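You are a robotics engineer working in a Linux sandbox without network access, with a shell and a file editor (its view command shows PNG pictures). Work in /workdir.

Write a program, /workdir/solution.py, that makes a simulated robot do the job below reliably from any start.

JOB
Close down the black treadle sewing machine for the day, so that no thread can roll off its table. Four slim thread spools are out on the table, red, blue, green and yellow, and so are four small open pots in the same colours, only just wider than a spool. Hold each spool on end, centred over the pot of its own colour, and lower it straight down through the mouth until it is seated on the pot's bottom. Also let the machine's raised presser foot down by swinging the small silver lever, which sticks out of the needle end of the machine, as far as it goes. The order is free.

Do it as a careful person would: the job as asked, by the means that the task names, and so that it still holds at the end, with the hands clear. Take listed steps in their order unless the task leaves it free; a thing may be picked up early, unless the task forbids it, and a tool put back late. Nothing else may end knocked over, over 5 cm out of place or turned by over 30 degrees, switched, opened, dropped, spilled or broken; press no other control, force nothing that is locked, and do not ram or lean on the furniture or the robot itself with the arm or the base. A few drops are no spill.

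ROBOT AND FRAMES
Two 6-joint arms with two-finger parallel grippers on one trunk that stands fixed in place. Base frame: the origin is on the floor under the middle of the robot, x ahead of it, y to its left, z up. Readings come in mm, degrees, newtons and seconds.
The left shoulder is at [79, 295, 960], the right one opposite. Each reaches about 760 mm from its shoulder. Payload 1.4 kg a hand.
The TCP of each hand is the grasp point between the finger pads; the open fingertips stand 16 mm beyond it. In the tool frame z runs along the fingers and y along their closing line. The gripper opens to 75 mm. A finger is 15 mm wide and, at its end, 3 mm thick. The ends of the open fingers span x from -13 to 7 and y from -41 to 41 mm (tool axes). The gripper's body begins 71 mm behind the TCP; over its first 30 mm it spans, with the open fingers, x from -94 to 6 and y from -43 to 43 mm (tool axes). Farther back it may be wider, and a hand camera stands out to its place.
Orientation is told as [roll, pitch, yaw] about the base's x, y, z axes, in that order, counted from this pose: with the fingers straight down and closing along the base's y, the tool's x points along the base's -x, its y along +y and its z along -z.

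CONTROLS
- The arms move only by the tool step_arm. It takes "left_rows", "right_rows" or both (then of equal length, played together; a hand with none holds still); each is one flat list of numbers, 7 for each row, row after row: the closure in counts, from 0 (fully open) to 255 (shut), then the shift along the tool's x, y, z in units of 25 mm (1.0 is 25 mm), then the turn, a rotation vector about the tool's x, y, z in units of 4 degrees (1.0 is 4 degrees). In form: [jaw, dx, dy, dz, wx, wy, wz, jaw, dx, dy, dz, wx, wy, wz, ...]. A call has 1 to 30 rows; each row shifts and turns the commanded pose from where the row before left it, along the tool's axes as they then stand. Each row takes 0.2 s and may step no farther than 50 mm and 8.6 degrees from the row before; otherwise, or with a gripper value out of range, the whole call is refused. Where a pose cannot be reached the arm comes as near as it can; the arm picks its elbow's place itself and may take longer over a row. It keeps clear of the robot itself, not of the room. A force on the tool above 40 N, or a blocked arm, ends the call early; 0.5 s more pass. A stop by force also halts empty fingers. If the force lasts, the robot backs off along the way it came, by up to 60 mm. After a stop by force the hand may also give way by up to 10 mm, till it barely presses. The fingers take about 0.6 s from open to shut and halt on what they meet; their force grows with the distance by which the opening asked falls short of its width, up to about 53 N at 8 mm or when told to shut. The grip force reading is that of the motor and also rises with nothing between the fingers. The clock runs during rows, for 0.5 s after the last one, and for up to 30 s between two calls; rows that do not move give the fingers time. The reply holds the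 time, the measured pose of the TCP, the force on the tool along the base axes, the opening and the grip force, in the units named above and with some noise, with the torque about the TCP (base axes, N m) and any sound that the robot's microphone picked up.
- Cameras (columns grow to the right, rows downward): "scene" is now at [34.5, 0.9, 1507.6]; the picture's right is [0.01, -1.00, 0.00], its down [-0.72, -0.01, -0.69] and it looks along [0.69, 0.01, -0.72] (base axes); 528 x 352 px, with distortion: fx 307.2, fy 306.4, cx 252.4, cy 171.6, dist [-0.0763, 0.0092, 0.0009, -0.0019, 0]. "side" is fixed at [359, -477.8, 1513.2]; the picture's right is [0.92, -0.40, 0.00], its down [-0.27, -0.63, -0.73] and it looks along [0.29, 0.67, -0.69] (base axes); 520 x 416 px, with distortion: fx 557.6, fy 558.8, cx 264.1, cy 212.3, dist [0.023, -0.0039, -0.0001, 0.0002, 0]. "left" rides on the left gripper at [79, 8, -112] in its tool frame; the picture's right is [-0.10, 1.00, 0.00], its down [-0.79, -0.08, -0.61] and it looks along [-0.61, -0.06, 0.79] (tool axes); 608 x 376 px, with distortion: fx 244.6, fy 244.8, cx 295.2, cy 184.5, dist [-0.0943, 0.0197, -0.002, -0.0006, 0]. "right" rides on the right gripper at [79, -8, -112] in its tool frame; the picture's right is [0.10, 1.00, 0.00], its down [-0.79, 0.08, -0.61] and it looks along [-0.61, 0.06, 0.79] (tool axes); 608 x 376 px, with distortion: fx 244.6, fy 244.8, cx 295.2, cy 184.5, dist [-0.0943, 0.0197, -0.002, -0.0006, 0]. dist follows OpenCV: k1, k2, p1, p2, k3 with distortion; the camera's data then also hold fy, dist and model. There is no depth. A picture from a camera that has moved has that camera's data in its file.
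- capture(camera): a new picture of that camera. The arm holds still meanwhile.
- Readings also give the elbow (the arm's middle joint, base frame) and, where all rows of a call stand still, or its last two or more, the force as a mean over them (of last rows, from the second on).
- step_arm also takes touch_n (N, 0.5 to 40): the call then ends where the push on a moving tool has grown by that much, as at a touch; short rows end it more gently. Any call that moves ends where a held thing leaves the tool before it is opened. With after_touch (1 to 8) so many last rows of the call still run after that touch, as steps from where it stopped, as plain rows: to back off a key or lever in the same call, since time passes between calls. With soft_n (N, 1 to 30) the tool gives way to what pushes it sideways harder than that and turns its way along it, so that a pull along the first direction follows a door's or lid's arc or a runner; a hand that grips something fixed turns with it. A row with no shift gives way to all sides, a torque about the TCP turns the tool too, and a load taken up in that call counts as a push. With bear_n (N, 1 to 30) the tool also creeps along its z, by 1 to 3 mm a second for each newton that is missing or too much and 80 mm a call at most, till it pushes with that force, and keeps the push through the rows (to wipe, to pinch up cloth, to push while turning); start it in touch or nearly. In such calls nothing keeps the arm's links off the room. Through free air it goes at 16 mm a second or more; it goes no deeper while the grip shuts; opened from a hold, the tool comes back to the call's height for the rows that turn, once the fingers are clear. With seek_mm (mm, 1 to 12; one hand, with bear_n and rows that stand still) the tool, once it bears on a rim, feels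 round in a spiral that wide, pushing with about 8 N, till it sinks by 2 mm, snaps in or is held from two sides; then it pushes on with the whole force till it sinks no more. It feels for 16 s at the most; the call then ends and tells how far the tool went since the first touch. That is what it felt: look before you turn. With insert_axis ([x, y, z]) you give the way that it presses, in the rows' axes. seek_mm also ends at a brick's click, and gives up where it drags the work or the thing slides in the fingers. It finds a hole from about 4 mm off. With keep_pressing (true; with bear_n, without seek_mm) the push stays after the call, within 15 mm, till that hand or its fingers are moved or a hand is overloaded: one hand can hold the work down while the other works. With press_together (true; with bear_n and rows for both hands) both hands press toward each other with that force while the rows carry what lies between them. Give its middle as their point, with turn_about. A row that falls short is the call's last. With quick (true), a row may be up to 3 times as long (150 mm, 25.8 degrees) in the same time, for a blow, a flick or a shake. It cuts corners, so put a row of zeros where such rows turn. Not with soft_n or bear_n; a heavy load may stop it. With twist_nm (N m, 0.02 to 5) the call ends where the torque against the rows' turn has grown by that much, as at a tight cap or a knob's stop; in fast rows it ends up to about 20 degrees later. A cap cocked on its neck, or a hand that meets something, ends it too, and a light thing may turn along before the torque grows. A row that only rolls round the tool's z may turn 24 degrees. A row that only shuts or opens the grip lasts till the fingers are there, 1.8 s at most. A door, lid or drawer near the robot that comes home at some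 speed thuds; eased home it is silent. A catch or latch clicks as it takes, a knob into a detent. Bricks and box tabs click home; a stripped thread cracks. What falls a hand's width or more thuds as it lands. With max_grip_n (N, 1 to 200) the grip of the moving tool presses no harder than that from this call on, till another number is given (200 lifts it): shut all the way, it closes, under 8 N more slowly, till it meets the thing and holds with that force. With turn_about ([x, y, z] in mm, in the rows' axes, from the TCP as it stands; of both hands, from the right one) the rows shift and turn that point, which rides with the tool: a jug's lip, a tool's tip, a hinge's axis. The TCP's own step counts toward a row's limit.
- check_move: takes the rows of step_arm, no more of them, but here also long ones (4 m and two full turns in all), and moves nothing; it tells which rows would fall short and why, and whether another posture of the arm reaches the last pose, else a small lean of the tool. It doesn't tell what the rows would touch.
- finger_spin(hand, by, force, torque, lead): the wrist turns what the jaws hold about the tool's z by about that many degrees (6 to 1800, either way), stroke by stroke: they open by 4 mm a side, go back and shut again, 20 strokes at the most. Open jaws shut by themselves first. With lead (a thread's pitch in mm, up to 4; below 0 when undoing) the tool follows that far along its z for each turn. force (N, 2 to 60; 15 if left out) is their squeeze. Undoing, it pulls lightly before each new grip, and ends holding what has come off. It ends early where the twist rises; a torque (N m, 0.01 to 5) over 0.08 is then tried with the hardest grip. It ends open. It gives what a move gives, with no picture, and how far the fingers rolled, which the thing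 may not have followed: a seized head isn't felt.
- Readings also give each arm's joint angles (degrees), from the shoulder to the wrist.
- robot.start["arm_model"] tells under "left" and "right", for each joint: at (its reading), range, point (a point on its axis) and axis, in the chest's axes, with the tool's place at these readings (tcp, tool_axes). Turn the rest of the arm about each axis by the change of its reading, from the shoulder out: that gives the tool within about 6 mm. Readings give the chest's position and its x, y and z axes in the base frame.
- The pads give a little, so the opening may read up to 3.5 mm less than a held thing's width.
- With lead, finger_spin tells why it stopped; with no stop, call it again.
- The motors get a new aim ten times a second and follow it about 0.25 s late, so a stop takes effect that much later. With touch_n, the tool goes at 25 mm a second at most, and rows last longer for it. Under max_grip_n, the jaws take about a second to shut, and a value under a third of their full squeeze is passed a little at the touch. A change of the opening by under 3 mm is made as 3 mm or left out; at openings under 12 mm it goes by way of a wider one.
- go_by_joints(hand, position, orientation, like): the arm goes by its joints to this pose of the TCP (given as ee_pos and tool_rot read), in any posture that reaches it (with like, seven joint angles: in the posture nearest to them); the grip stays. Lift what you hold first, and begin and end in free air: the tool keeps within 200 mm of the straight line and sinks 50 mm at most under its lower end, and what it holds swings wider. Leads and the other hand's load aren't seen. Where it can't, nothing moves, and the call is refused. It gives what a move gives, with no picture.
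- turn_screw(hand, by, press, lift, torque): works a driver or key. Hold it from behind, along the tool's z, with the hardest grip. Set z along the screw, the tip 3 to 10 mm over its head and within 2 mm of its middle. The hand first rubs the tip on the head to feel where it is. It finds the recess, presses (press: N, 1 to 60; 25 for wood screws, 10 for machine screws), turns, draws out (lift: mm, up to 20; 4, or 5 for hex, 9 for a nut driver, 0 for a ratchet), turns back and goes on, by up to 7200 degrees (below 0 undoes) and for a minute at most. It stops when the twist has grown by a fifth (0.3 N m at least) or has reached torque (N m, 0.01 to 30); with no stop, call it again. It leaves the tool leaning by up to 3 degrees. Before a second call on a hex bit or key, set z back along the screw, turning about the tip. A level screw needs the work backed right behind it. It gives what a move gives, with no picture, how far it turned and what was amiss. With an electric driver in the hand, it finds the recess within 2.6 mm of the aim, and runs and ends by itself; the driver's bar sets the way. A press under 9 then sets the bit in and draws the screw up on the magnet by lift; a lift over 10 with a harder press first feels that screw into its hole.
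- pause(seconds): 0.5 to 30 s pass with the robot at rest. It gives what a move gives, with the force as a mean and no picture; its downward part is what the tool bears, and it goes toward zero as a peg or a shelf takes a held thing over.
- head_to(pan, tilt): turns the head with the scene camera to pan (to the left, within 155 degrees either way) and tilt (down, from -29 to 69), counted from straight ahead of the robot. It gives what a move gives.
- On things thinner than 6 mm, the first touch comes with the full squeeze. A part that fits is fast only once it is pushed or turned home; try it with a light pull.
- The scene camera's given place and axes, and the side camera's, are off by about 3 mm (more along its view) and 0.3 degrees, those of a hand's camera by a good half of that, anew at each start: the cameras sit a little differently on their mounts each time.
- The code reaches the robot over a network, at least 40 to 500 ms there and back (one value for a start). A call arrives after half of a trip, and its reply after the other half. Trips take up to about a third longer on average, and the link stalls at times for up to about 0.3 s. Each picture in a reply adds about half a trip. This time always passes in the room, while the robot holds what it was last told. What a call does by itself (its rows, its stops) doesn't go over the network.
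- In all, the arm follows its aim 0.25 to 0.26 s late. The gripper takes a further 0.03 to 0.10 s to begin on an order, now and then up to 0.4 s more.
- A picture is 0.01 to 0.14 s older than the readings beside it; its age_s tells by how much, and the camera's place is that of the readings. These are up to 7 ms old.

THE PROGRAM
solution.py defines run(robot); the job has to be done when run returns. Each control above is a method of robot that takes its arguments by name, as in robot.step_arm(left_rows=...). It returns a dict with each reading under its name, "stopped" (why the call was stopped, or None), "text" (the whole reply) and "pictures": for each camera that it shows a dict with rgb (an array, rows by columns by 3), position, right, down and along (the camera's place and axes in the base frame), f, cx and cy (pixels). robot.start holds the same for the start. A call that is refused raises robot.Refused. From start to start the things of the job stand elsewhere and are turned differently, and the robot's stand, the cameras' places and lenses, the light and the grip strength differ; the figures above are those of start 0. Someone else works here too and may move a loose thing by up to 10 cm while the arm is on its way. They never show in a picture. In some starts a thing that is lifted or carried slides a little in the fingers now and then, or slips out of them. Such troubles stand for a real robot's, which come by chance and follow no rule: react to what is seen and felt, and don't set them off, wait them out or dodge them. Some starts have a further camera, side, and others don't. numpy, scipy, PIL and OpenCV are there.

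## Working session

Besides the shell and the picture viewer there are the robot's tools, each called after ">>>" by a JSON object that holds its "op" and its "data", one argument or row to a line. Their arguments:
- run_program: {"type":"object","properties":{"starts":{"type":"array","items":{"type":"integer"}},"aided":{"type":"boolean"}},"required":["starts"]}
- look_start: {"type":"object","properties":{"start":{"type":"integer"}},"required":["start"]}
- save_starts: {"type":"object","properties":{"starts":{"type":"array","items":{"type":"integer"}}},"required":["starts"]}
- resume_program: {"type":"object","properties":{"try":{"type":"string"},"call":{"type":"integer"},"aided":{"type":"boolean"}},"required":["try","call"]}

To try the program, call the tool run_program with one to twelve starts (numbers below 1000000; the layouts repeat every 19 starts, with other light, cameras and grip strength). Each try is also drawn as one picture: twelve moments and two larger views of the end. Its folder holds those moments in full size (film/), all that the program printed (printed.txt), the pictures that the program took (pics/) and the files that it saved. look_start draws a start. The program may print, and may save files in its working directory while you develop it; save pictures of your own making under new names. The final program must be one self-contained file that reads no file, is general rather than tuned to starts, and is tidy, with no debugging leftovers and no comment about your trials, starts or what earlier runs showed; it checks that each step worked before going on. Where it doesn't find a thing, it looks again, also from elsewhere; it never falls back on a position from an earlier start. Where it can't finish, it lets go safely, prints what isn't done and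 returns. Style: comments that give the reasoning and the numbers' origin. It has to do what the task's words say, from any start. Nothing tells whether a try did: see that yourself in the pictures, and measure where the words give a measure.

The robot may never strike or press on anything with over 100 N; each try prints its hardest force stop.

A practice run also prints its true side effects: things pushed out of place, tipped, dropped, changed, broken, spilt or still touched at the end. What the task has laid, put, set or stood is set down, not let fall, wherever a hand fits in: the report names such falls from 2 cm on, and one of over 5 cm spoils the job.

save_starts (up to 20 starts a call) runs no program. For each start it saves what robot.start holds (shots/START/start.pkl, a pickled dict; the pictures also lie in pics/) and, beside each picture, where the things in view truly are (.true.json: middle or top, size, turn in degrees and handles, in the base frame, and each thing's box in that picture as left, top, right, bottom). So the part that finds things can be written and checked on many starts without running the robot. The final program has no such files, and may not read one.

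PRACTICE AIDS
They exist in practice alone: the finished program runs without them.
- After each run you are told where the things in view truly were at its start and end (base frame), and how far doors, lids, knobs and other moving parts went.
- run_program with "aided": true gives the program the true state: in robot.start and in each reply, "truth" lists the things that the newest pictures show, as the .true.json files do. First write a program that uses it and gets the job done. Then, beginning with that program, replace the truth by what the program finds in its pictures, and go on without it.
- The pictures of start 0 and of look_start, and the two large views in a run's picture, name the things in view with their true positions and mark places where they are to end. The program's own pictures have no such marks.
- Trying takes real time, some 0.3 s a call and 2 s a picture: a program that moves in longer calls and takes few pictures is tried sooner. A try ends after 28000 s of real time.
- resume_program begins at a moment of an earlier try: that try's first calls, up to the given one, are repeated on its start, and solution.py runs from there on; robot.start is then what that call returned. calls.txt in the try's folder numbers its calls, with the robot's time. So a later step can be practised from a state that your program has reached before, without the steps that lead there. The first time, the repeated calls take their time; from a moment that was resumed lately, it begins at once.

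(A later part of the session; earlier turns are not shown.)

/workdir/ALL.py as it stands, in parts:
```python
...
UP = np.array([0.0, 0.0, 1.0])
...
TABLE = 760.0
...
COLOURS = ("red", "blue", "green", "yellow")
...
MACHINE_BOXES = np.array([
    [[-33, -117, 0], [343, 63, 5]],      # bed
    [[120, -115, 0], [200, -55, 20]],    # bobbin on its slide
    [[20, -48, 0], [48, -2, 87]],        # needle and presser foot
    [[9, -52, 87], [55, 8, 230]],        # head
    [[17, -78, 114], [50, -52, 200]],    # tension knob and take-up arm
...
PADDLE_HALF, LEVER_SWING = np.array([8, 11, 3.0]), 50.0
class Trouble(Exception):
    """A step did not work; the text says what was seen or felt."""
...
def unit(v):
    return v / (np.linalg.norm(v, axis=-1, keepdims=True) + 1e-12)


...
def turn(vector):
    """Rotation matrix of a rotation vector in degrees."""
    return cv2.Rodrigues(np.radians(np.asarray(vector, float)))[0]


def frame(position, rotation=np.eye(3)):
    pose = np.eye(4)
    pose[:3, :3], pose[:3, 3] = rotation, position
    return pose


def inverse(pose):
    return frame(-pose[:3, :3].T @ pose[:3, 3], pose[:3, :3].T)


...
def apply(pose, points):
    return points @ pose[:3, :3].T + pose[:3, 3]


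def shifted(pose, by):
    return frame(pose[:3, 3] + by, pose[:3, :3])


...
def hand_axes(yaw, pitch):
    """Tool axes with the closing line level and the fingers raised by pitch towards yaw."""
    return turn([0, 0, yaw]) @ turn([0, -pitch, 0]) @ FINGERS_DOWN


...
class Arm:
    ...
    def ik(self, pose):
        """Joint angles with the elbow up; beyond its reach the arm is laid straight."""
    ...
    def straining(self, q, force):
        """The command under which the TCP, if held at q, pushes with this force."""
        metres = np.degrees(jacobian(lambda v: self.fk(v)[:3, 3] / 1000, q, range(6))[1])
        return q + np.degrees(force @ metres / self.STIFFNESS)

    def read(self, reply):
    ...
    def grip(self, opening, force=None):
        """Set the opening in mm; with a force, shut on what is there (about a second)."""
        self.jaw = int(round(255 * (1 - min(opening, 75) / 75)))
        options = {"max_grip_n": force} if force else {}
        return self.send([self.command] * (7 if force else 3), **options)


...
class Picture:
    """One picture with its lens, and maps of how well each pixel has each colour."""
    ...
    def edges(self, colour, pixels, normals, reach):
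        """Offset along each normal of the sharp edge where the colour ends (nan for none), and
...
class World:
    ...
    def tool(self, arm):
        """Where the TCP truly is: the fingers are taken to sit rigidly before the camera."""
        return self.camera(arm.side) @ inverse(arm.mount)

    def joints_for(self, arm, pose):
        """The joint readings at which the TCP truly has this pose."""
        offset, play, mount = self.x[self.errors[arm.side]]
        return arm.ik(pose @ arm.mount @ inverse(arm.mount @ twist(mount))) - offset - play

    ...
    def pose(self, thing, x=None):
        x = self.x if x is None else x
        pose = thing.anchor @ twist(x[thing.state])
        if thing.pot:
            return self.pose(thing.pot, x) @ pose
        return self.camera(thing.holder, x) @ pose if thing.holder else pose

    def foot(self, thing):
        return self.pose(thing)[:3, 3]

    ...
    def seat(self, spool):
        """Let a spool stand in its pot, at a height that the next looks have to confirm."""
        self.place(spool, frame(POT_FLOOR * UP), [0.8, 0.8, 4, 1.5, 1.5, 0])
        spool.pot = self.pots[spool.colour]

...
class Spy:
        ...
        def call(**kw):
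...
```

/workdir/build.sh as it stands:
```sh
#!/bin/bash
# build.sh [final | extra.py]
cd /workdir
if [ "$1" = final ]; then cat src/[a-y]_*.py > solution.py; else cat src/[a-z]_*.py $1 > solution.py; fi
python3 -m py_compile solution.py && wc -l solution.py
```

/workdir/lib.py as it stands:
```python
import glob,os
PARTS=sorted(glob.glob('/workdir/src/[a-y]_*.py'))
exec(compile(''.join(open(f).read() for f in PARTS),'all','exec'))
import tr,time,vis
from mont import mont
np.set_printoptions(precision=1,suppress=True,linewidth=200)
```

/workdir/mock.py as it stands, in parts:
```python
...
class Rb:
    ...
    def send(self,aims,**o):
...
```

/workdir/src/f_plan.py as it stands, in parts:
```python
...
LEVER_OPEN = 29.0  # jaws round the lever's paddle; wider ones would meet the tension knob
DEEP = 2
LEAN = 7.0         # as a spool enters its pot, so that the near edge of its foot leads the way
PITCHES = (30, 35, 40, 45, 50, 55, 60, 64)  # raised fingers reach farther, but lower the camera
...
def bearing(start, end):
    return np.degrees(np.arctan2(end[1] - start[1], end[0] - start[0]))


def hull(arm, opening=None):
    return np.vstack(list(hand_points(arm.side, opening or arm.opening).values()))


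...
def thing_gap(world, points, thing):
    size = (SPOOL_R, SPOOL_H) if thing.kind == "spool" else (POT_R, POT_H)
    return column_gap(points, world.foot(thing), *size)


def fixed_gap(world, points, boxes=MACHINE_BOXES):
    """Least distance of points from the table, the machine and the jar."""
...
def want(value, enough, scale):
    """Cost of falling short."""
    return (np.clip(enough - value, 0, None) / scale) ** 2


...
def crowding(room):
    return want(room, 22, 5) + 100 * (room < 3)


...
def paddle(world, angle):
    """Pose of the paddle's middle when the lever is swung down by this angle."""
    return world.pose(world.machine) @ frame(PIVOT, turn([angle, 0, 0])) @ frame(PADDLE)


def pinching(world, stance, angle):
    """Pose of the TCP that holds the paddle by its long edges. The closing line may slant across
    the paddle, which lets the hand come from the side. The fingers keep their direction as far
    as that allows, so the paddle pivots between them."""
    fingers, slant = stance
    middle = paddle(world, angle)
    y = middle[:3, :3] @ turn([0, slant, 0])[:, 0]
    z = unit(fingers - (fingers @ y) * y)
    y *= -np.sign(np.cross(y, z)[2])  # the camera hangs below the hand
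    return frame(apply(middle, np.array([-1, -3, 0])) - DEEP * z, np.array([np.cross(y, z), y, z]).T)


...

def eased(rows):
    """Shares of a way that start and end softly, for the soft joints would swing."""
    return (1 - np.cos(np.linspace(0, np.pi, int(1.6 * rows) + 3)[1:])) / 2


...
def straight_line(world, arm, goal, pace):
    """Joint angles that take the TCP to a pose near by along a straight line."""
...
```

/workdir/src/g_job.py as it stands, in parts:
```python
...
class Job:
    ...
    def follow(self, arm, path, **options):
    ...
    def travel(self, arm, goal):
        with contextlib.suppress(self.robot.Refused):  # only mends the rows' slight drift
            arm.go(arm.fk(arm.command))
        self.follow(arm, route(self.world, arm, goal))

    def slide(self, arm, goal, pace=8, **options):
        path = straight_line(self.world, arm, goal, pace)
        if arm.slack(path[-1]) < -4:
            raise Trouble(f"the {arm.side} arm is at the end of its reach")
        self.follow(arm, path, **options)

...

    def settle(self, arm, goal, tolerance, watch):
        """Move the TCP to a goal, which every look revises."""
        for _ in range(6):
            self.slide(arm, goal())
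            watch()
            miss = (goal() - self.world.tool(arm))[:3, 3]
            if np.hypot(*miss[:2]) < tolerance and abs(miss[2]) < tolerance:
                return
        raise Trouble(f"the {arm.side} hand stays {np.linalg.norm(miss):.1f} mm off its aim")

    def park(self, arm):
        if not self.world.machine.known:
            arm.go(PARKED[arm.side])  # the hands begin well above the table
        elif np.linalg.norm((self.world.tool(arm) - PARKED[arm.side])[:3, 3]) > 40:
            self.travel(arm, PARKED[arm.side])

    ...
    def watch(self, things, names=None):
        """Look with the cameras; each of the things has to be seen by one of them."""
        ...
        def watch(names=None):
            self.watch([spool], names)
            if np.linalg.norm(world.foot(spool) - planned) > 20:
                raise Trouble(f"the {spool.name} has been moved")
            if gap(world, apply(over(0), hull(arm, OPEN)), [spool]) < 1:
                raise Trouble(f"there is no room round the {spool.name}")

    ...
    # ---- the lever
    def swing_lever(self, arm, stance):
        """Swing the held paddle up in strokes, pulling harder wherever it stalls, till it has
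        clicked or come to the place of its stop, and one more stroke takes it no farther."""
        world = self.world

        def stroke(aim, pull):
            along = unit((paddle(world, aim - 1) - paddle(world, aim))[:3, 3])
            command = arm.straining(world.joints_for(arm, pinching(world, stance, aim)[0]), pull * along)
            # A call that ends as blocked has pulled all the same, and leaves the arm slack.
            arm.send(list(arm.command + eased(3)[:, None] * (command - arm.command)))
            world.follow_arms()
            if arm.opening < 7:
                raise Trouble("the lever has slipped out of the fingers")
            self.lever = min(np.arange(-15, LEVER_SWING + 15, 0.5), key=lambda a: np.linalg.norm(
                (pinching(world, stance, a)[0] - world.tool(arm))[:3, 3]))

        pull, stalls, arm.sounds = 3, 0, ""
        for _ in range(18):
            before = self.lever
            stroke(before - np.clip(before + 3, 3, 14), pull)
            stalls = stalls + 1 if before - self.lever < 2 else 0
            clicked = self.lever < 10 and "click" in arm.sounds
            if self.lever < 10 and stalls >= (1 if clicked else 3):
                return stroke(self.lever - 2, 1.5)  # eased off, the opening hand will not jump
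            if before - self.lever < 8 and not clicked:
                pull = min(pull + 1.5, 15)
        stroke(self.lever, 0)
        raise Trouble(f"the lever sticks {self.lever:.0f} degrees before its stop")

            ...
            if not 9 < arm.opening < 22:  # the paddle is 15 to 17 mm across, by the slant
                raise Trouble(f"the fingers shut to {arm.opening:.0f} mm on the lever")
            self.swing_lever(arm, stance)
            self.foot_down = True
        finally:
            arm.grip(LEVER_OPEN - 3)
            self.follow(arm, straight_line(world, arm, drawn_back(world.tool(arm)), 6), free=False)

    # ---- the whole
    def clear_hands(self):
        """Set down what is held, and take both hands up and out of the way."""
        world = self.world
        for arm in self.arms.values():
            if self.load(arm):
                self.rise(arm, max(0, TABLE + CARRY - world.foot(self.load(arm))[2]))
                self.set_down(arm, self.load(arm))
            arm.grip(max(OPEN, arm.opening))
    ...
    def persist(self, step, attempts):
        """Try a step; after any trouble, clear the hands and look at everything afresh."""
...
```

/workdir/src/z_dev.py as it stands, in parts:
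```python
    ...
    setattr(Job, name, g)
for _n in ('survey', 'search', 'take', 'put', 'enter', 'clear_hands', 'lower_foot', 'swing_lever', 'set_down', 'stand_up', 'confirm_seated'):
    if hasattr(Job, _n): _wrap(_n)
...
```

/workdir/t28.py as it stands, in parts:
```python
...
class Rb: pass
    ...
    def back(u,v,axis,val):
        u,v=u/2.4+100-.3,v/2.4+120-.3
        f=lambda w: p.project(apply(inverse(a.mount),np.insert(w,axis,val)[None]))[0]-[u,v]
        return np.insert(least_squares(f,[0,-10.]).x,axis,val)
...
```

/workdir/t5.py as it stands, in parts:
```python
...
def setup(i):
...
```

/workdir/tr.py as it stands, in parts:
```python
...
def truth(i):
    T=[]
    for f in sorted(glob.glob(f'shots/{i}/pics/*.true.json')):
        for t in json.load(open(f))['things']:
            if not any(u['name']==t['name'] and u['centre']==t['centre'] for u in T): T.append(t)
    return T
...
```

```bash
cd /workdir; python3 - <<'E'
p='src/f_plan.py'; s=open(p).read()
a=s.index('def pinching'); b=s.index('def eased')
s=s[:a]+'''def pinching(world, angle, slant, *pitches):
    """Pose of the TCP that holds the paddle by its long edges. The closing line may slant across
    the paddle, which lets the hand come from the side. About that line the paddle pivots between
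    the pads, from the first pitch, with the foot raised, to the last, with it down."""
    middle = paddle(world, angle)
    pitch = np.interp(angle, (0, LEVER_SWING), (pitches[-1], pitches[0]))
    axes = middle[:3, :3] @ turn([0, slant, 0]) @ hand_axes(90, pitch)
    # The pads end 13 mm beyond the TCP, and a slant sets the paddle's far edge 4 mm back.
    return frame(apply(middle, np.array([-1, -3, 0])) - 4 * axes[:, 2], axes)


def drawn_back(pose):
    return shifted(pose, -70 * pose[:3, 2])


def lever_stance(world):
    """The arm, and the slant and pitches, with the most reach and room for swinging the lever."""
    def cost(arm, pose):
        slack = min(arm.slack(world.joints_for(arm, p)) for p in (pose, drawn_back(pose)))
        if slack < 2:
            return np.inf
        points = np.vstack([apply(p, hull(arm, LEVER_OPEN)) for p in (pose, drawn_back(pose))])
        return (crowding(min(thing_gap(world, points, t) for t in world.things))
                + want(fixed_gap(world, points, MACHINE_BOXES[:-1]), 5, 1.5) + want(slack, 16, 6))

    ways = [(100, None, None)]
    for arm, slant in itertools.product(world.arms.values(), range(-48, 25, 4)):
        first, last = (min((cost(arm, pinching(world, angle, slant, p)) + abs(p - 50) / 100, p)
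                           for p in range(-10, 101, 3)) for angle in (LEVER_SWING, 0))
        ways.append((first[0] + last[0] + (slant / 30) ** 2, arm, (slant, first[1], last[1])))
    _, arm, stance = min(ways, key=lambda way: way[0])
    if arm is None:
        raise Trouble("no hand has the reach and the room for the lever")
    return arm, stance


'''+s[b:]
s=s.replace('DEEP = 2\n','')
open(p,'w').write(s)
E
cat > t9b.py <<'E'
from t5 import *
for i in (map(int,sys.argv[1].split(',')) if len(sys.argv)>1 else range(19)):
    w=setup(i); T=tr.truth(i); M=w.pose(w.machine)
    if len(sys.argv)<3:
      for c in COLOURS: w.seat(w.spools[c])
    t0=time.time()
    try: arm,st=lever_stance(w)
    except Trouble as e: print(i,e); continue
    body=hull(arm,LEVER_OPEN); P=[pinching(w,a,*st) for a in (50,25,0)]
    print(i,arm.side,st,'yaw-u',np.array([bearing([0,0],M[:3,:3].T@p[:3,2]) for p in P]),'pitch',np.degrees([np.arccos(-p[2,2]) for p in P]),'roll',np.degrees([np.arcsin(p[2,1]) for p in P]),'fixed',np.array([fixed_gap(w,apply(p,body),boxes=MACHINE_BOXES[:-1]) for p in P]),'things',min(thing_gap(w,apply(q,body),t) for t in w.things for q in (P[0],drawn_back(P[0]))).round(),'slack',np.array([arm.slack(arm.ik(p)) for p in P]),'%.1fs'%(time.time()-t0))
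E
OMP_NUM_THREADS=1 python3 t9b.py;  OMP_NUM_THREADS=1 python3 t9b.py 10,12 first
```

```text
0 left (-48, -1, 74) yaw-u [34.  52.1 78. ] pitch [63.7 76.3 79.4] roll [-28.5 -42.3 -48. ] fixed [2.5 5.9 4.6] things 51.0 slack [31.9 37.8 32.8] 1.4s
1 left (-48, -1, 74) yaw-u [34.  52.1 78. ] pitch [63.7 76.3 79.4] roll [-28.5 -42.3 -48. ] fixed [2.5 5.9 4.6] things 48.0 slack [29.2 34.  26.6] 1.6s
2 left (-48, -1, 74) yaw-u [34.  52.1 78. ] pitch [63.7 76.3 79.4] roll [-28.5 -42.3 -48. ] fixed [2.5 5.9 4.6] things 33.0 slack [31.9 37.8 32.8] 1.4s
3 left (-48, -1, 74) yaw-u [34.  52.1 78. ] pitch [63.7 76.3 79.4] roll [-28.5 -42.3 -48. ] fixed [2.5 5.9 4.6] things 16.0 slack [29.2 34.  26.6] 1.6s
4 left (-48, -4, 74) yaw-u [32.2 51.  78. ] pitch [61.2 75.3 79.4] roll [-28.5 -42.3 -48. ] fixed [1.9 5.7 4.6] things 21.0 slack [18.2 25.4 15.2] 1.2s
5 left (-48, -1, 68) yaw-u [34.  49.9 73.3] pitch [63.7 74.2 75.5] roll [-28.5 -42.3 -48. ] fixed [2.5 5.6 4.1] things 39.0 slack [31.9 37.4 33.5] 1.4s
6 left (-48, -1, 74) yaw-u [34.  52.1 78. ] pitch [63.7 76.3 79.4] roll [-28.5 -42.3 -48. ] fixed [2.5 5.9 4.6] things 43.0 slack [31.9 37.8 32.8] 1.4s
7 left (-48, -1, 65) yaw-u [34.  48.8 70.9] pitch [63.7 73.1 73.6] roll [-28.5 -42.3 -48. ] fixed [2.5 5.4 3.8] things 20.0 slack [31.9 37.2 33.7] 1.4s
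8 left (-48, -1, 71) yaw-u [34.  51.  75.6] pitch [63.7 75.3 77.4] roll [-28.5 -42.3 -48. ] fixed [2.5 5.7 4.5] things 52.0 slack [31.9 37.6 33.2] 1.4s
9 left (-48, -1, 74) yaw-u [34.  52.1 78. ] pitch [63.7 76.3 79.4] roll [-28.5 -42.3 -48. ] fixed [2.5 5.9 4.6] things 32.0 slack [31.9 37.8 32.8] 1.4s
10 left (-44, 11, 71) yaw-u [44.2 57.5 76.5] pitch [72.1 77.6 76.5] roll [-26.5 -39.  -44. ] fixed [0.6 5.6 4.1] things 6.0 slack [ 2.9 16.4 17.6] 1.6s
11 left (-48, -1, 68) yaw-u [34.  49.9 73.3] pitch [63.7 74.2 75.5] roll [-28.5 -42.3 -48. ] fixed [2.5 5.6 4.1] things 21.0 slack [29.2 33.8 27.8] 1.6s
12 left (-32, 14, 65) yaw-u [56.8 64.4 76.1] pitch [69.9 71.1 69. ] roll [-19.9 -28.7 -32. ] fixed [2.  3.9 2.6] things 16.0 slack [ 7.9 14.  11.8] 1.6s
13 left (-48, -1, 74) yaw-u [34.  52.1 78. ] pitch [63.7 76.3 79.4] roll [-28.5 -42.3 -48. ] fixed [2.5 5.9 4.6] things 21.0 slack [29.2 34.  26.6] 1.6s
14 left (-48, -1, 71) yaw-u [34.  51.  75.6] pitch [63.7 75.3 77.4] roll [-28.5 -42.3 -48. ] fixed [2.5 5.7 4.5] things 29.0 slack [31.9 37.6 33.2] 1.4s
15 left (-48, -1, 68) yaw-u [34.  49.9 73.3] pitch [63.7 74.2 75.5] roll [-28.5 -42.3 -48. ] fixed [2.5 5.6 4.1] things 36.0 slack [19.9 25.3 16.9] 1.3s
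16 left (-48, -1, 74) yaw-u [34.  52.1 78. ] pitch [63.7 76.3 79.4] roll [-28.5 -42.3 -48. ] fixed [2.5 5.9 4.6] things 44.0 slack [31.9 37.8 32.8] 1.4s
17 left (-48, -1, 62) yaw-u [34.  47.7 68.4] pitch [63.7 72.1 71.7] roll [-28.5 -42.3 -48. ] fixed [2.5 5.3 3.5] things 31.0 slack [31.9 37.  33.8] 1.3s
18 left (-48, -1, 71) yaw-u [34.  51.  75.6] pitch [63.7 75.3 77.4] roll [-28.5 -42.3 -48. ] fixed [2.5 5.7 4.5] things 22.0 slack [29.2 34.  27.3] 1.6s
10 right (-12, 17, 71) yaw-u [77.6 80.8 85.9] pitch [67.8 69.9 71.4] roll [ -7.7 -10.9 -12. ] fixed [-1.9  1.7  0. ] things 5.0 slack [ 6.8 13.6 16.3] 1.5s
12 right (-8, 23, 74) yaw-u [82.3 84.5 87.7] pitch [73.3 73.8 74.2] roll [-5.1 -7.2 -8. ] fixed [-1.2  1.7 -0.1] things 12.0 slack [14.5 18.3 19.1] 1.5s
```

```bash
cd /workdir; cat > t31.py <<'E'
from t5 import *
w=setup(10); M=w.pose(w.machine)
for c in COLOURS: w.seat(w.spools[c])
print([apply(inverse(M),w.foot(p)).round() for p in w.pots.values()], w.arms['left'].limits.T)
for side,slants in(('left',(-56,-48,-40,-32)),('right',(-16,-8,0,8))):
  arm=w.arms[side]
  for s in slants:
    for p in range(-4,35,6):
        T=pinching(w,50,s,p); pts=np.vstack([apply(q,hull(arm,LEVER_OPEN)) for q in (T,drawn_back(T))])
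        q=arm.ik(T); r=min(thing_gap(w,pts,t) for t in w.things); f=fixed_gap(w,pts,MACHINE_BOXES[:-1])
        if q[2]>16 and r>-3 and f>-6: print(side,s,p,'q',q.round(),'things %.0f fixed %.1f table %.0f'%(r,f,pts[:,2].min()-760))
E
OMP_NUM_THREADS=1 python3 t31.py
```

```text
[array([-102., -253.,    0.]), array([ -37., -255.,    0.]), array([  31., -271.,    0.]), array([ 159., -284.,    0.])] [[-148.  -88.    2.  -88.    2. -118.]
 [ 173.  118.  175.   88.  178.  118.]]
left -48 14 q [ 21.  82.  38. -15.  64.  23.] things 6 fixed -2.9 table -3
left -40 8 q [23. 84. 24.  5. 71. 18.] things 4 fixed 2.2 table 17
left -32 8 q [25. 82. 26.  8. 80. 18.] things 3 fixed 0.6 table 23
```

```bash
cd /workdir; python3 - <<'E'
p='src/f_plan.py'; s=open(p).read()
a=s.index('def drawn_back'); b=s.index('def eased')
s=s[:a]+'''def drawn_back(pose, distance=70):
    """Back and up in the plane of the pads, which lifts the camera over the pots."""
    return pose @ frame(distance * np.array([-0.6, 0, -0.8]))


def lever_stance(world):
    """The arm, and the slant and pitches, with the most reach and room for swinging the lever."""
    def cost(arm, pose):
        poses = [drawn_back(pose, distance) for distance in (0, 35, 70)]
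        slack = min(arm.slack(world.joints_for(arm, p)) for p in poses)
        if slack < 0:
            return np.inf
        points = np.vstack([apply(p, hull(arm, LEVER_OPEN)) for p in poses])
        return (crowding(min(thing_gap(world, points, t) for t in world.things))
                + want(fixed_gap(world, points, MACHINE_BOXES[:-1]), 5, 1.5)
                + want(points[:, 2].min(), TABLE + 14, 4) + want(slack, 16, 6))

    pitches, ways = np.arange(-10, 90, 3), [(100, None, None)]
    pivoting = ((pitches[:, None] - pitches) / 35) ** 2  # the pads' friction resists it
    for arm, slant in itertools.product(world.arms.values(), range(-48, 25, 4)):
        raised, down = ([cost(arm, pinching(world, angle, slant, p)) for p in pitches]
                        for angle in (LEVER_SWING, 0))
        costs = np.add.outer(raised, down) + pivoting + (slant / 30) ** 2
        best = np.unravel_index(costs.argmin(), costs.shape)
        ways.append((costs[best], arm, (slant, *pitches[list(best)])))
    _, arm, stance = min(ways, key=lambda way: way[0])
    if arm is None:
        raise Trouble("no hand has the reach and the room for the lever")
    return arm, stance


'''+s[b:]
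open(p,'w').write(s)
E
sed -i "s/print(i,arm.side,st,/print(i,arm.side,np.array(st),/" t9b.py; OMP_NUM_THREADS=1 python3 t9b.py 0,1,3,4,7,10,12,15
```

```text
0 left [-48  -1   8] yaw-u [34.  24.5 10.7] pitch [63.7 54.6 48.5] roll [-28.5 -42.3 -48. ] fixed [2.5 5.1 2.6] things 66.0 slack [31.9 27.  18.2] 1.8s
1 left [-48  -1   8] yaw-u [34.  24.5 10.7] pitch [63.7 54.6 48.5] roll [-28.5 -42.3 -48. ] fixed [2.5 5.1 2.6] things 60.0 slack [29.2 24.9 16.9] 2.2s
3 left [-48  -1   8] yaw-u [34.  24.5 10.7] pitch [63.7 54.6 48.5] roll [-28.5 -42.3 -48. ] fixed [2.5 5.1 2.6] things 16.0 slack [29.2 24.9 16.9] 2.2s
4 left [-48  -1  65] yaw-u [34.  48.8 70.9] pitch [63.7 73.1 73.6] roll [-28.5 -42.3 -48. ] fixed [2.5 5.4 3.8] things 37.0 slack [19.9 25.1 17.6] 1.7s
7 left [-48  -1   8] yaw-u [34.  24.5 10.7] pitch [63.7 54.6 48.5] roll [-28.5 -42.3 -48. ] fixed [2.5 5.1 2.6] things 46.0 slack [31.9 27.  18.2] 1.8s
10 left [-36  11  65] yaw-u [51.7 60.8 74.7] pitch [68.6 71.5 70. ] roll [-22.2 -32.2 -36. ] fixed [2.2 4.3 3.1] things 30.0 slack [ 4.5 13.9 13.3] 2.1s
12 left [-36  11  65] yaw-u [51.7 60.8 74.7] pitch [68.6 71.5 70. ] roll [-22.2 -32.2 -36. ] fixed [2.2 4.3 3.1] things 34.0 slack [ 4.5 13.9 13.3] 2.0s
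15 left [-48  -1  65] yaw-u [34.  48.8 70.9] pitch [63.7 73.1 73.6] roll [-28.5 -42.3 -48. ] fixed [2.5 5.4 3.8] things 43.0 slack [19.9 25.1 17.6] 1.6s
```

```bash
cd /workdir; python3 - <<'E'
p='src/g_job.py'; s=open(p).read()
a=s.index('    def swing_lever'); b=s.index('    # ---- the whole')
s=s[:a]+'''    def grip_lever(self, arm, stance):
        """Take the paddle. If the pads miss its far edge, they shut too far; then go deeper."""
        def goal(deeper, back=0):
            return drawn_back(pinching(self.world, self.lever, *stance) @ frame(deeper * UP), back)

        width = 2 * PADDLE_HALF @ abs(turn([0, stance[0], 0])[0])
        self.settle(arm, lambda: goal(0, 25), 3.5, lambda: self.watch([]))
        for deeper in (0, 3, 6):
            arm.grip(LEVER_OPEN)
            with contextlib.suppress(Trouble):  # a finger may brush the machine; the width tells
                self.settle(arm, lambda: goal(deeper), 2, lambda: self.watch([]), legs=3)
            arm.grip(0, 28)
            if width - 1.2 < arm.opening < width + 5:
                return
        raise Trouble(f"the fingers shut to {arm.opening:.0f} mm on the lever")

    def swing_lever(self, arm, stance):
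        """Swing the held paddle up in strokes, pulling harder wherever it stalls, till it is at
        the place of its stop and a firm pull takes it no farther. It clicks just before that."""
        world = self.world

        def stroke(aim, pull):
            along = unit((paddle(world, aim - 1) - paddle(world, aim))[:3, 3])
            q = world.joints_for(arm, pinching(world, aim, *stance) @ offset)
            # The pull is eased off within the call: a stalled arm would else end as blocked, go
            # slack and drag the lever back. Nor will the hand jump as it opens.
            taut, easy = arm.straining(q, pull * along), arm.straining(q, 1.2 * along)
            shares = eased(3)[:, None]
            arm.send([*(arm.command + shares * (taut - arm.command)), taut, taut,
                      *(taut + shares * (easy - taut))])
            self.watch([])
            if arm.opening < 7:
                raise Trouble("the lever has slipped out of the fingers")
            self.lever = min(np.arange(-15, LEVER_SWING + 15, 0.5), key=lambda angle: np.linalg.norm(
                (pinching(world, angle, *stance) @ offset - world.tool(arm))[:3, 3]))

        self.watch([])
        offset = frame((inverse(pinching(world, self.lever, *stance)) @ world.tool(arm))[:3, 3])
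        pull, arm.sounds = 3.5, ""
        while pull < 25:
            before = self.lever
            stroke(before - np.clip(before + 5, 5, 14), pull)
            firm = pull > (6 if "click" in arm.sounds else 11)
            if firm and self.lever < 7 and before - self.lever < 1.5:
                return
            pull += 1.5 * (before - self.lever < 8)
        raise Trouble(f"the lever sticks {self.lever:.0f} degrees before its stop")

    def lower_foot(self):
        world = self.world
        arm, stance = lever_stance(world)
        self.lever = np.clip(self.lever, 0, LEVER_SWING)
        self.park(arm.partner)
        self.eyes = [arm.side]
        arm.grip(LEVER_OPEN)
        self.travel(arm, drawn_back(pinching(world, self.lever, *stance)))
        self.watch([world.machine])
        try:
            self.grip_lever(arm, stance)
            self.swing_lever(arm, stance)
            self.foot_down = True
        finally:
            arm.grip(LEVER_OPEN - 3)
            self.follow(arm, straight_line(world, arm, drawn_back(world.tool(arm)), 6), free=False)

'''+s[b:]
s=s.replace("def settle(self, arm, goal, tolerance, watch):","def settle(self, arm, goal, tolerance, watch, legs=6):").replace("        for _ in range(6):\n            self.slide(arm, goal())","        for _ in range(legs):\n            self.slide(arm, goal())")
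open(p,'w').write(s)
p='src/z_dev.py'; s=open(p).read()
s=s.replace("'lower_foot', 'swing_lever',","'lower_foot', 'grip_lever', 'swing_lever',")
open(p,'w').write(s)
E
cat > x4.py <<'E'

def EXPERIMENT(job):
    job.persist(job.lower_foot, 3)
    job.persist(job.finish, 2)
    print('foot', job.foot_down, job.lever)
E
cat mock.py | head -70; ./build.sh; OMP_NUM_THREADS=1 timeout 500 python3 mock.py 0 10 2>&1 | tail
```

```text
# crude mock: perfect arms, perfect sight; only to catch Python errors and route failures
from t5 import *
import lib
class Rb:
    class Refused(Exception): pass
    def head_to(s,**k): return {}
def make(i):
    rb=Rb(); rb.start=tr.start(i); job=Job(rb); w0=setup(i); w=job.world
    job.sim=0
    def send(self,aims,**o):
        job.sim+=0.2*len(aims)+0.6
        self.command=aims[-1]; self.q=aims[-1]-self.lead.mean(0)
        if o.get('max_grip_n'): self.opening=15.5 if w.tool(self)[2,3]>828 else 23.
        elif self.jaw<255: self.opening=75*(1-self.jaw/255)
        if self.opening==15.5:
            self.sounds='click'
            if job.lever<1: self.q=self.stop
            self.stop=self.q
    def go(self,pose): self.q=self.ik(pose); self.command=self.q+self.lead.mean(0); job.sim+=1
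    Arm.send,Arm.go,Arm.hear=send,go,lambda s,r:r
    def look(self,name): job.sim+=0.4; self.name=name; return set(self.things)|{self.machine},set()
    World.look=look; World.capture=lambda s,n:None
    lib.find_machine=lambda w:w0.pose(w0.machine); lib.find_jar=lambda w:w0.jar
    def ft(w):
        for c in COLOURS:
            for a,b in((w.spools[c],w0.spools[c]),(w.pots[c],w0.pots[c])):
                if a.anchor is None: w.place(a,w0.pose(b),w.STANDING)
    lib.find_things=ft
    return job
if __name__=='__main__':
  for i in map(int,sys.argv[1:]):
    job=make(i); t0=time.time(); job.run(); print(i,'sim',round(job.sim),job.tries,job.lever,'%.0fs'%(time.time()-t0))
  job=make(i); job.clear_hands(); job.survey(); w=job.world
  c,arm,p,y,_=plan(w,['blue'],list(job.arms.values())); job.eyes=[arm.side]; job.take(arm,w.spools[c],y,p); f=w.foot(w.spools[c]); job.clear_hands(); print('set down',f,w.foot(w.spools[c]))
  w.spools[c].lose(); [job.search(a) for a in job.arms.values()]; print('search ok')
1738 solution.py
0 sim 371 {'red': 1, 'blue': 1, 'green': 1, 'yellow': 1} -12.0 9s
10 sim 370 {'red': 1, 'blue': 1, 'green': 1, 'yellow': 1} -15.0 10s
set down [581.   2. 822.] [581. -28. 760.]
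search ok
```

```bash
cd /workdir; ./build.sh x4.py
```

```text
1743 solution.py
```

>>> {"op": "run_program", "data": {
  "starts": [45,50,48,46,42,44],
  "aided": true
}}

```text
start 45: the program ran to its end; ended at 279 s after 136 calls; force stops 0; side effects: none; picture: runs/017_start45/film.png
truly, at the start (base frame, mm): thread spool middle [507.0, 148.0, 788.0], turned 174.0 degrees; bead pot middle [438.0, 156.0, 779.0], turned 176.0 degrees; thread spool middle [571.0, 113.0, 788.0], turned -75.0 degrees; bead pot middle [528.0, 62.0, 779.0], turned -123.0 degrees; thread spool middle [619.0, 83.0, 788.0], turned 163.0 degrees; bead pot middle [591.0, 40.0, 779.0], turned 25.0 degrees; thread spool middle [687.0, -21.0, 788.0], turned -158.0 degrees; bead pot middle [680.0, -107.0, 779.0], turned 95.0 degrees; treadle machine foot lever middle [687.0, 194.0, 847.0], turned to 50.0 degrees (shut 0.0, open 50.0); red sash middle [254.0, 347.0, 727.0], its own corners [[176.0, 344.0, 605.0], [292.0, 226.0, 761.0], [386.0, 294.0, 762.0], [258.0, 421.0, 627.0]], 54% lying open; tied bundle middle [436.0, 461.0, 798.0], turned -45.0 degrees
truly, at the end (base frame, mm): thread spool middle [507.0, 148.0, 788.0], turned 174.0 degrees; bead pot middle [438.0, 156.0, 779.0], turned 176.0 degrees; thread spool middle [571.0, 113.0, 788.0], turned -75.0 degrees; bead pot middle [528.0, 62.0, 779.0], turned -123.0 degrees; thread spool middle [619.0, 83.0, 788.0], turned 163.0 degrees; bead pot middle [591.0, 40.0, 779.0], turned 25.0 degrees; thread spool middle [687.0, -21.0, 788.0], turned -158.0 degrees; bead pot middle [680.0, -107.0, 779.0], turned 95.0 degrees; treadle machine foot lever middle [681.0, 189.0, 885.0], turned to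 0.0 degrees (shut 0.0, open 50.0); tied bundle middle [436.0, 461.0, 798.0], turned -45.0 degrees; red sash middle [254.0, 347.0, 727.0], its own corners [[176.0, 344.0, 605.0], [292.0, 226.0, 761.0], [386.0, 294.0, 762.0], [258.0, 421.0, 627.0]], 54% lying open
truly, parts that move: treadle machine foot lever turns from 0 (shut) to 50 (open) degrees: 50 at the start, -0 to 50 on the way, 0 at the end; treadle machine needle bar slides from 0 (shut) to 28 (open) mm: 0 at the start, 0 to 0 on the way, 0 at the end; treadle machine presser foot slides from 0 (shut) to 12 (open) mm: 11.5 at the start, 0 to 11.5 on the way, 0 at the end; treadle machine stitch dial turns from 0 (shut) to 140 (open) degrees: 0 at the start, 0 to 0 on the way, 0 at the end
the fingers shut to 0 mm on the lever
the fingers shut to 14 mm on the lever
the lever has slipped out of the fingers
foot False 8.5

start 50: the program ran to its end; ended at 173 s after 64 calls; force stops 0; side effects: none; picture: runs/017_start50/film.png
truly, at the start (base frame, mm): thread spool middle [592.0, 94.0, 788.0], turned -15.0 degrees; bead pot middle [513.0, 110.0, 779.0], turned -142.0 degrees; thread spool middle [585.0, 18.0, 788.0], turned -13.0 degrees; bead pot middle [476.0, 15.0, 779.0], turned 2.0 degrees; thread spool middle [587.0, -124.0, 788.0], turned 40.0 degrees; bead pot middle [510.0, -87.0, 779.0], turned -99.0 degrees; thread spool middle [550.0, -223.0, 788.0], turned -145.0 degrees; bead pot middle [494.0, -205.0, 779.0], turned -67.0 degrees; treadle machine foot lever middle [723.0, -48.0, 847.0], turned to 50.0 degrees (shut 0.0, open 50.0); thread cop middle [509.0, -368.0, 921.0], turned -90.0 degrees; thread cop middle [510.0, -363.0, 876.0], turned -90.0 degrees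; thread cop middle [554.0, -346.0, 921.0], turned -90.0 degrees; thread cop middle [511.0, -359.0, 831.0], turned -90.0 degrees; tall plastic jar middle [538.0, -370.0, 887.0], turned -90.0 degrees; thread cop middle [558.0, -348.0, 876.0], turned -90.0 degrees; thread cop middle [551.0, -396.0, 921.0], turned -90.0 degrees
truly, at the end (base frame, mm): thread spool middle [592.0, 94.0, 788.0], turned -15.0 degrees; bead pot middle [513.0, 110.0, 779.0], turned -142.0 degrees; thread spool middle [585.0, 18.0, 788.0], turned -13.0 degrees; bead pot middle [476.0, 15.0, 779.0], turned 2.0 degrees; thread spool middle [587.0, -124.0, 788.0], turned 40.0 degrees; bead pot middle [510.0, -87.0, 779.0], turned -99.0 degrees; thread spool middle [550.0, -223.0, 788.0], turned -145.0 degrees; bead pot middle [494.0, -205.0, 779.0], turned -67.0 degrees; treadle machine foot lever middle [723.0, -48.0, 847.0], turned to 50.0 degrees (shut 0.0, open 50.0); thread cop middle [509.0, -368.0, 921.0], turned -90.0 degrees; thread cop middle [510.0, -363.0, 876.0], turned -90.0 degrees; thread cop middle [554.0, -346.0, 921.0], turned -90.0 degrees; thread cop middle [551.0, -396.0, 921.0], turned -90.0 degrees; thread cop middle [511.0, -359.0, 831.0], turned -90.0 degrees; tall plastic jar middle [538.0, -370.0, 887.0], turned -90.0 degrees; thread cop middle [546.0, -397.0, 876.0], turned -90.0 degrees
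truly, parts that move: treadle machine foot lever turns from 0 (shut) to 50 (open) degrees: 50 at the start, 50 to 50 on the way, 50 at the end; treadle machine needle bar slides from 0 (shut) to 28 (open) mm: 0 at the start, 0 to 0 on the way, 0 at the end; treadle machine presser foot slides from 0 (shut) to 12 (open) mm: 11.5 at the start, 11.5 to 11.5 on the way, 11.5 at the end; treadle machine stitch dial turns from 0 (shut) to 140 (open) degrees: 0 at the start, 0 to 0 on the way, 0 at the end
the machine is not seen where it was
the machine is not seen where it was
the machine is not seen where it was
foot False 50.0

start 48: the program ran to its end; ended at 148 s after 61 calls; force stops 0; side effects: none; picture: runs/017_start48/film.png
truly, at the start (base frame, mm): thread spool middle [499.0, 105.0, 788.0], turned 46.0 degrees; bead pot middle [507.0, 50.0, 779.0], turned 121.0 degrees; thread spool middle [581.0, 2.0, 788.0], turned 135.0 degrees; bead pot middle [505.0, -15.0, 779.0], turned -58.0 degrees; thread spool middle [574.0, -121.0, 788.0], turned -44.0 degrees; bead pot middle [489.0, -83.0, 779.0], turned -10.0 degrees; thread spool middle [564.0, -199.0, 788.0], turned 49.0 degrees; bead pot middle [476.0, -211.0, 779.0], turned 18.0 degrees; treadle machine foot lever middle [723.0, -48.0, 847.0], turned to 50.0 degrees (shut 0.0, open 50.0); thread cop middle [509.0, -368.0, 921.0], turned -90.0 degrees; thread cop middle [510.0, -363.0, 876.0], turned -90.0 degrees; thread cop middle [554.0, -346.0, 921.0], turned -90.0 degrees; thread cop middle [511.0, -359.0, 831.0], turned -90.0 degrees; thread cop middle [558.0, -348.0, 876.0], turned -90.0 degrees; tall plastic jar middle [538.0, -370.0, 887.0], turned -90.0 degrees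; thread cop middle [551.0, -396.0, 921.0], turned -90.0 degrees
truly, at the end (base frame, mm): thread spool middle [499.0, 105.0, 788.0], turned 46.0 degrees; bead pot middle [507.0, 50.0, 779.0], turned 121.0 degrees; thread spool middle [581.0, 2.0, 788.0], turned 135.0 degrees; bead pot middle [505.0, -15.0, 779.0], turned -58.0 degrees; thread spool middle [574.0, -121.0, 788.0], turned -44.0 degrees; bead pot middle [489.0, -83.0, 779.0], turned -10.0 degrees; thread spool middle [564.0, -199.0, 788.0], turned 49.0 degrees; bead pot middle [476.0, -211.0, 779.0], turned 18.0 degrees; treadle machine foot lever middle [723.0, -48.0, 847.0], turned to 50.0 degrees (shut 0.0, open 50.0); thread cop middle [509.0, -368.0, 921.0], turned -90.0 degrees; thread cop middle [510.0, -363.0, 876.0], turned -90.0 degrees; thread cop middle [554.0, -346.0, 921.0], turned -90.0 degrees; thread cop middle [511.0, -359.0, 831.0], turned -90.0 degrees; thread cop middle [551.0, -396.0, 921.0], turned -90.0 degrees; tall plastic jar middle [538.0, -370.0, 887.0], turned -90.0 degrees; thread cop middle [546.0, -397.0, 876.0], turned -90.0 degrees
truly, parts that move: treadle machine foot lever turns from 0 (shut) to 50 (open) degrees: 50 at the start, 50 to 50 on the way, 50 at the end; treadle machine needle bar slides from 0 (shut) to 28 (open) mm: 0 at the start, 0 to 0 on the way, 0 at the end; treadle machine presser foot slides from 0 (shut) to 12 (open) mm: 11.5 at the start, 11.5 to 11.5 on the way, 11.5 at the end; treadle machine stitch dial turns from 0 (shut) to 140 (open) degrees: 0 at the start, 0 to 0 on the way, 0 at the end
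the machine is not seen where it was
the machine is not seen where it was
the machine is not seen where it was
foot False 50.0

start 46: the program ran to its end; ended at 84 s after 49 calls; force stops 0; side effects: none; picture: runs/017_start46/film.png
truly, at the start (base frame, mm): thread spool middle [463.0, 166.0, 788.0], turned 158.0 degrees; bead pot middle [433.0, 106.0, 779.0], turned -79.0 degrees; thread spool middle [581.0, 106.0, 788.0], turned 28.0 degrees; bead pot middle [525.0, 55.0, 779.0], turned 26.0 degrees; thread spool middle [622.0, 57.0, 788.0], turned -45.0 degrees; bead pot middle [575.0, 19.0, 779.0], turned 171.0 degrees; thread spool middle [672.0, 31.0, 788.0], turned 50.0 degrees; bead pot middle [692.0, -78.0, 779.0], turned -49.0 degrees; treadle machine foot lever middle [686.0, 194.0, 847.0], turned to 50.0 degrees (shut 0.0, open 50.0); red sash middle [254.0, 347.0, 727.0], its own corners [[176.0, 344.0, 605.0], [292.0, 226.0, 761.0], [386.0, 294.0, 762.0], [258.0, 421.0, 627.0]], 54% lying open; tied bundle middle [436.0, 461.0, 798.0], turned -45.0 degrees; treadle machine needle bar middle [718.0, 173.0, 881.0], slid to 0.0 (shut 0.0, open 28.0); rag ball middle [709.0, 328.0, 799.0], turned -45.0 degrees
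truly, at the end (base frame, mm): thread spool middle [463.0, 166.0, 788.0], turned 158.0 degrees; bead pot middle [433.0, 106.0, 779.0], turned -79.0 degrees; thread spool middle [581.0, 106.0, 788.0], turned 28.0 degrees; bead pot middle [525.0, 55.0, 779.0], turned 26.0 degrees; thread spool middle [622.0, 57.0, 788.0], turned -45.0 degrees; bead pot middle [575.0, 19.0, 779.0], turned 171.0 degrees; thread spool middle [672.0, 31.0, 788.0], turned 50.0 degrees; bead pot middle [692.0, -78.0, 779.0], turned -49.0 degrees; treadle machine foot lever middle [681.0, 189.0, 885.0], turned to 0.0 degrees (shut 0.0, open 50.0); tied bundle middle [436.0, 461.0, 798.0], turned -45.0 degrees; red sash middle [254.0, 347.0, 727.0], its own corners [[176.0, 344.0, 605.0], [292.0, 226.0, 761.0], [386.0, 294.0, 762.0], [258.0, 421.0, 627.0]], 54% lying open; pattern box middle [618.0, 519.0, 812.0], turned -45.0 degrees
truly, parts that move: treadle machine foot lever turns from 0 (shut) to 50 (open) degrees: 50 at the start, -0 to 50 on the way, 0 at the end; treadle machine needle bar slides from 0 (shut) to 28 (open) mm: 0 at the start, 0 to 0 on the way, 0 at the end; treadle machine presser foot slides from 0 (shut) to 12 (open) mm: 11.5 at the start, 0 to 11.5 on the way, 0 at the end; treadle machine stitch dial turns from 0 (shut) to 140 (open) degrees: 0 at the start, 0 to 0 on the way, 0 at the end
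foot True 1.0

start 42: the program ran to its end; ended at 89 s after 49 calls; force stops 0; side effects: none; picture: runs/017_start42/film.png
truly, at the start (base frame, mm): thread spool middle [539.0, 93.0, 788.0], turned 163.0 degrees; bead pot middle [479.0, 65.0, 779.0], turned -138.0 degrees; thread spool middle [629.0, -3.0, 788.0], turned 48.0 degrees; bead pot middle [547.0, -46.0, 779.0], turned 37.0 degrees; thread spool middle [677.0, -56.0, 788.0], turned -70.0 degrees; bead pot middle [630.0, -99.0, 779.0], turned -53.0 degrees; thread spool middle [709.0, -88.0, 788.0], turned 144.0 degrees; bead pot middle [682.0, -179.0, 779.0], turned 156.0 degrees; treadle machine foot lever middle [722.0, 88.0, 847.0], turned to 50.0 degrees (shut 0.0, open 50.0); red sash middle [289.0, 241.0, 727.0], its own corners [[211.0, 238.0, 605.0], [327.0, 120.0, 761.0], [421.0, 188.0, 762.0], [294.0, 315.0, 627.0]], 54% lying open; tied bundle middle [471.0, 355.0, 798.0], turned -45.0 degrees
truly, at the end (base frame, mm): thread spool middle [539.0, 93.0, 788.0], turned 163.0 degrees; bead pot middle [479.0, 65.0, 779.0], turned -138.0 degrees; thread spool middle [629.0, -3.0, 788.0], turned 48.0 degrees; bead pot middle [547.0, -46.0, 779.0], turned 37.0 degrees; thread spool middle [677.0, -56.0, 788.0], turned -70.0 degrees; bead pot middle [630.0, -99.0, 779.0], turned -53.0 degrees; thread spool middle [709.0, -88.0, 788.0], turned 144.0 degrees; bead pot middle [682.0, -179.0, 779.0], turned 156.0 degrees; treadle machine foot lever middle [717.0, 83.0, 885.0], turned to 0.0 degrees (shut 0.0, open 50.0); tied bundle middle [471.0, 355.0, 798.0], turned -45.0 degrees; red sash middle [289.0, 241.0, 727.0], its own corners [[211.0, 238.0, 605.0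], [327.0, 120.0, 761.0], [421.0, 188.0, 762.0], [294.0, 315.0, 627.0]], 54% lying open
truly, parts that move: treadle machine foot lever turns from 0 (shut) to 50 (open) degrees: 50 at the start, -0 to 50 on the way, 0 at the end; treadle machine needle bar slides from 0 (shut) to 28 (open) mm: 0 at the start, 0 to 0 on the way, 0 at the end; treadle machine presser foot slides from 0 (shut) to 12 (open) mm: 11.5 at the start, 0 to 11.5 on the way, 0 at the end; treadle machine stitch dial turns from 0 (shut) to 140 (open) degrees: 0 at the start, 0 to 0 on the way, 0 at the end
foot True -1.5

start 44: the program ran to its end; ended at 101 s after 45 calls; force stops 0; side effects: none; picture: runs/017_start44/film.png
truly, at the start (base frame, mm): thread spool middle [472.0, 190.0, 788.0], turned 123.0 degrees; bead pot middle [416.0, 130.0, 779.0], turned 161.0 degrees; thread spool middle [577.0, 95.0, 788.0], turned 170.0 degrees; bead pot middle [512.0, 65.0, 779.0], turned 14.0 degrees; thread spool middle [628.0, 41.0, 788.0], turned 120.0 degrees; bead pot middle [571.0, -17.0, 779.0], turned 90.0 degrees; thread spool middle [719.0, -23.0, 788.0], turned 177.0 degrees; bead pot middle [699.0, -75.0, 779.0], turned -64.0 degrees; treadle machine foot lever middle [686.0, 194.0, 847.0], turned to 50.0 degrees (shut 0.0, open 50.0); tied bundle middle [436.0, 461.0, 798.0], turned -45.0 degrees; red sash middle [254.0, 347.0, 727.0], its own corners [[176.0, 344.0, 605.0], [292.0, 226.0, 761.0], [386.0, 294.0, 762.0], [258.0, 421.0, 627.0]], 54% lying open; pattern box middle [618.0, 519.0, 812.0], turned -45.0 degrees
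truly, at the end (base frame, mm): thread spool middle [472.0, 190.0, 788.0], turned 123.0 degrees; bead pot middle [416.0, 130.0, 779.0], turned 161.0 degrees; thread spool middle [577.0, 95.0, 788.0], turned 170.0 degrees; bead pot middle [512.0, 65.0, 779.0], turned 14.0 degrees; thread spool middle [628.0, 41.0, 788.0], turned 120.0 degrees; bead pot middle [571.0, -17.0, 779.0], turned 90.0 degrees; thread spool middle [719.0, -23.0, 788.0], turned 177.0 degrees; bead pot middle [699.0, -75.0, 779.0], turned -64.0 degrees; treadle machine foot lever middle [681.0, 189.0, 885.0], turned to 0.0 degrees (shut 0.0, open 50.0); tied bundle middle [436.0, 461.0, 798.0], turned -45.0 degrees; red sash middle [254.0, 347.0, 727.0], its own corners [[176.0, 344.0, 605.0], [292.0, 226.0, 761.0], [386.0, 294.0, 762.0], [258.0, 421.0, 627.0]], 54% lying open; pattern box middle [618.0, 519.0, 812.0], turned -45.0 degrees
truly, parts that move: treadle machine foot lever turns from 0 (shut) to 50 (open) degrees: 50 at the start, -0 to 50 on the way, 0 at the end; treadle machine needle bar slides from 0 (shut) to 28 (open) mm: 0 at the start, 0 to 0 on the way, 0 at the end; treadle machine presser foot slides from 0 (shut) to 12 (open) mm: 11.5 at the start, 0 to 11.5 on the way, 0 at the end; treadle machine stitch dial turns from 0 (shut) to 140 (open) degrees: 0 at the start, 0 to 0 on the way, 0 at the end
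foot True 3.0
```

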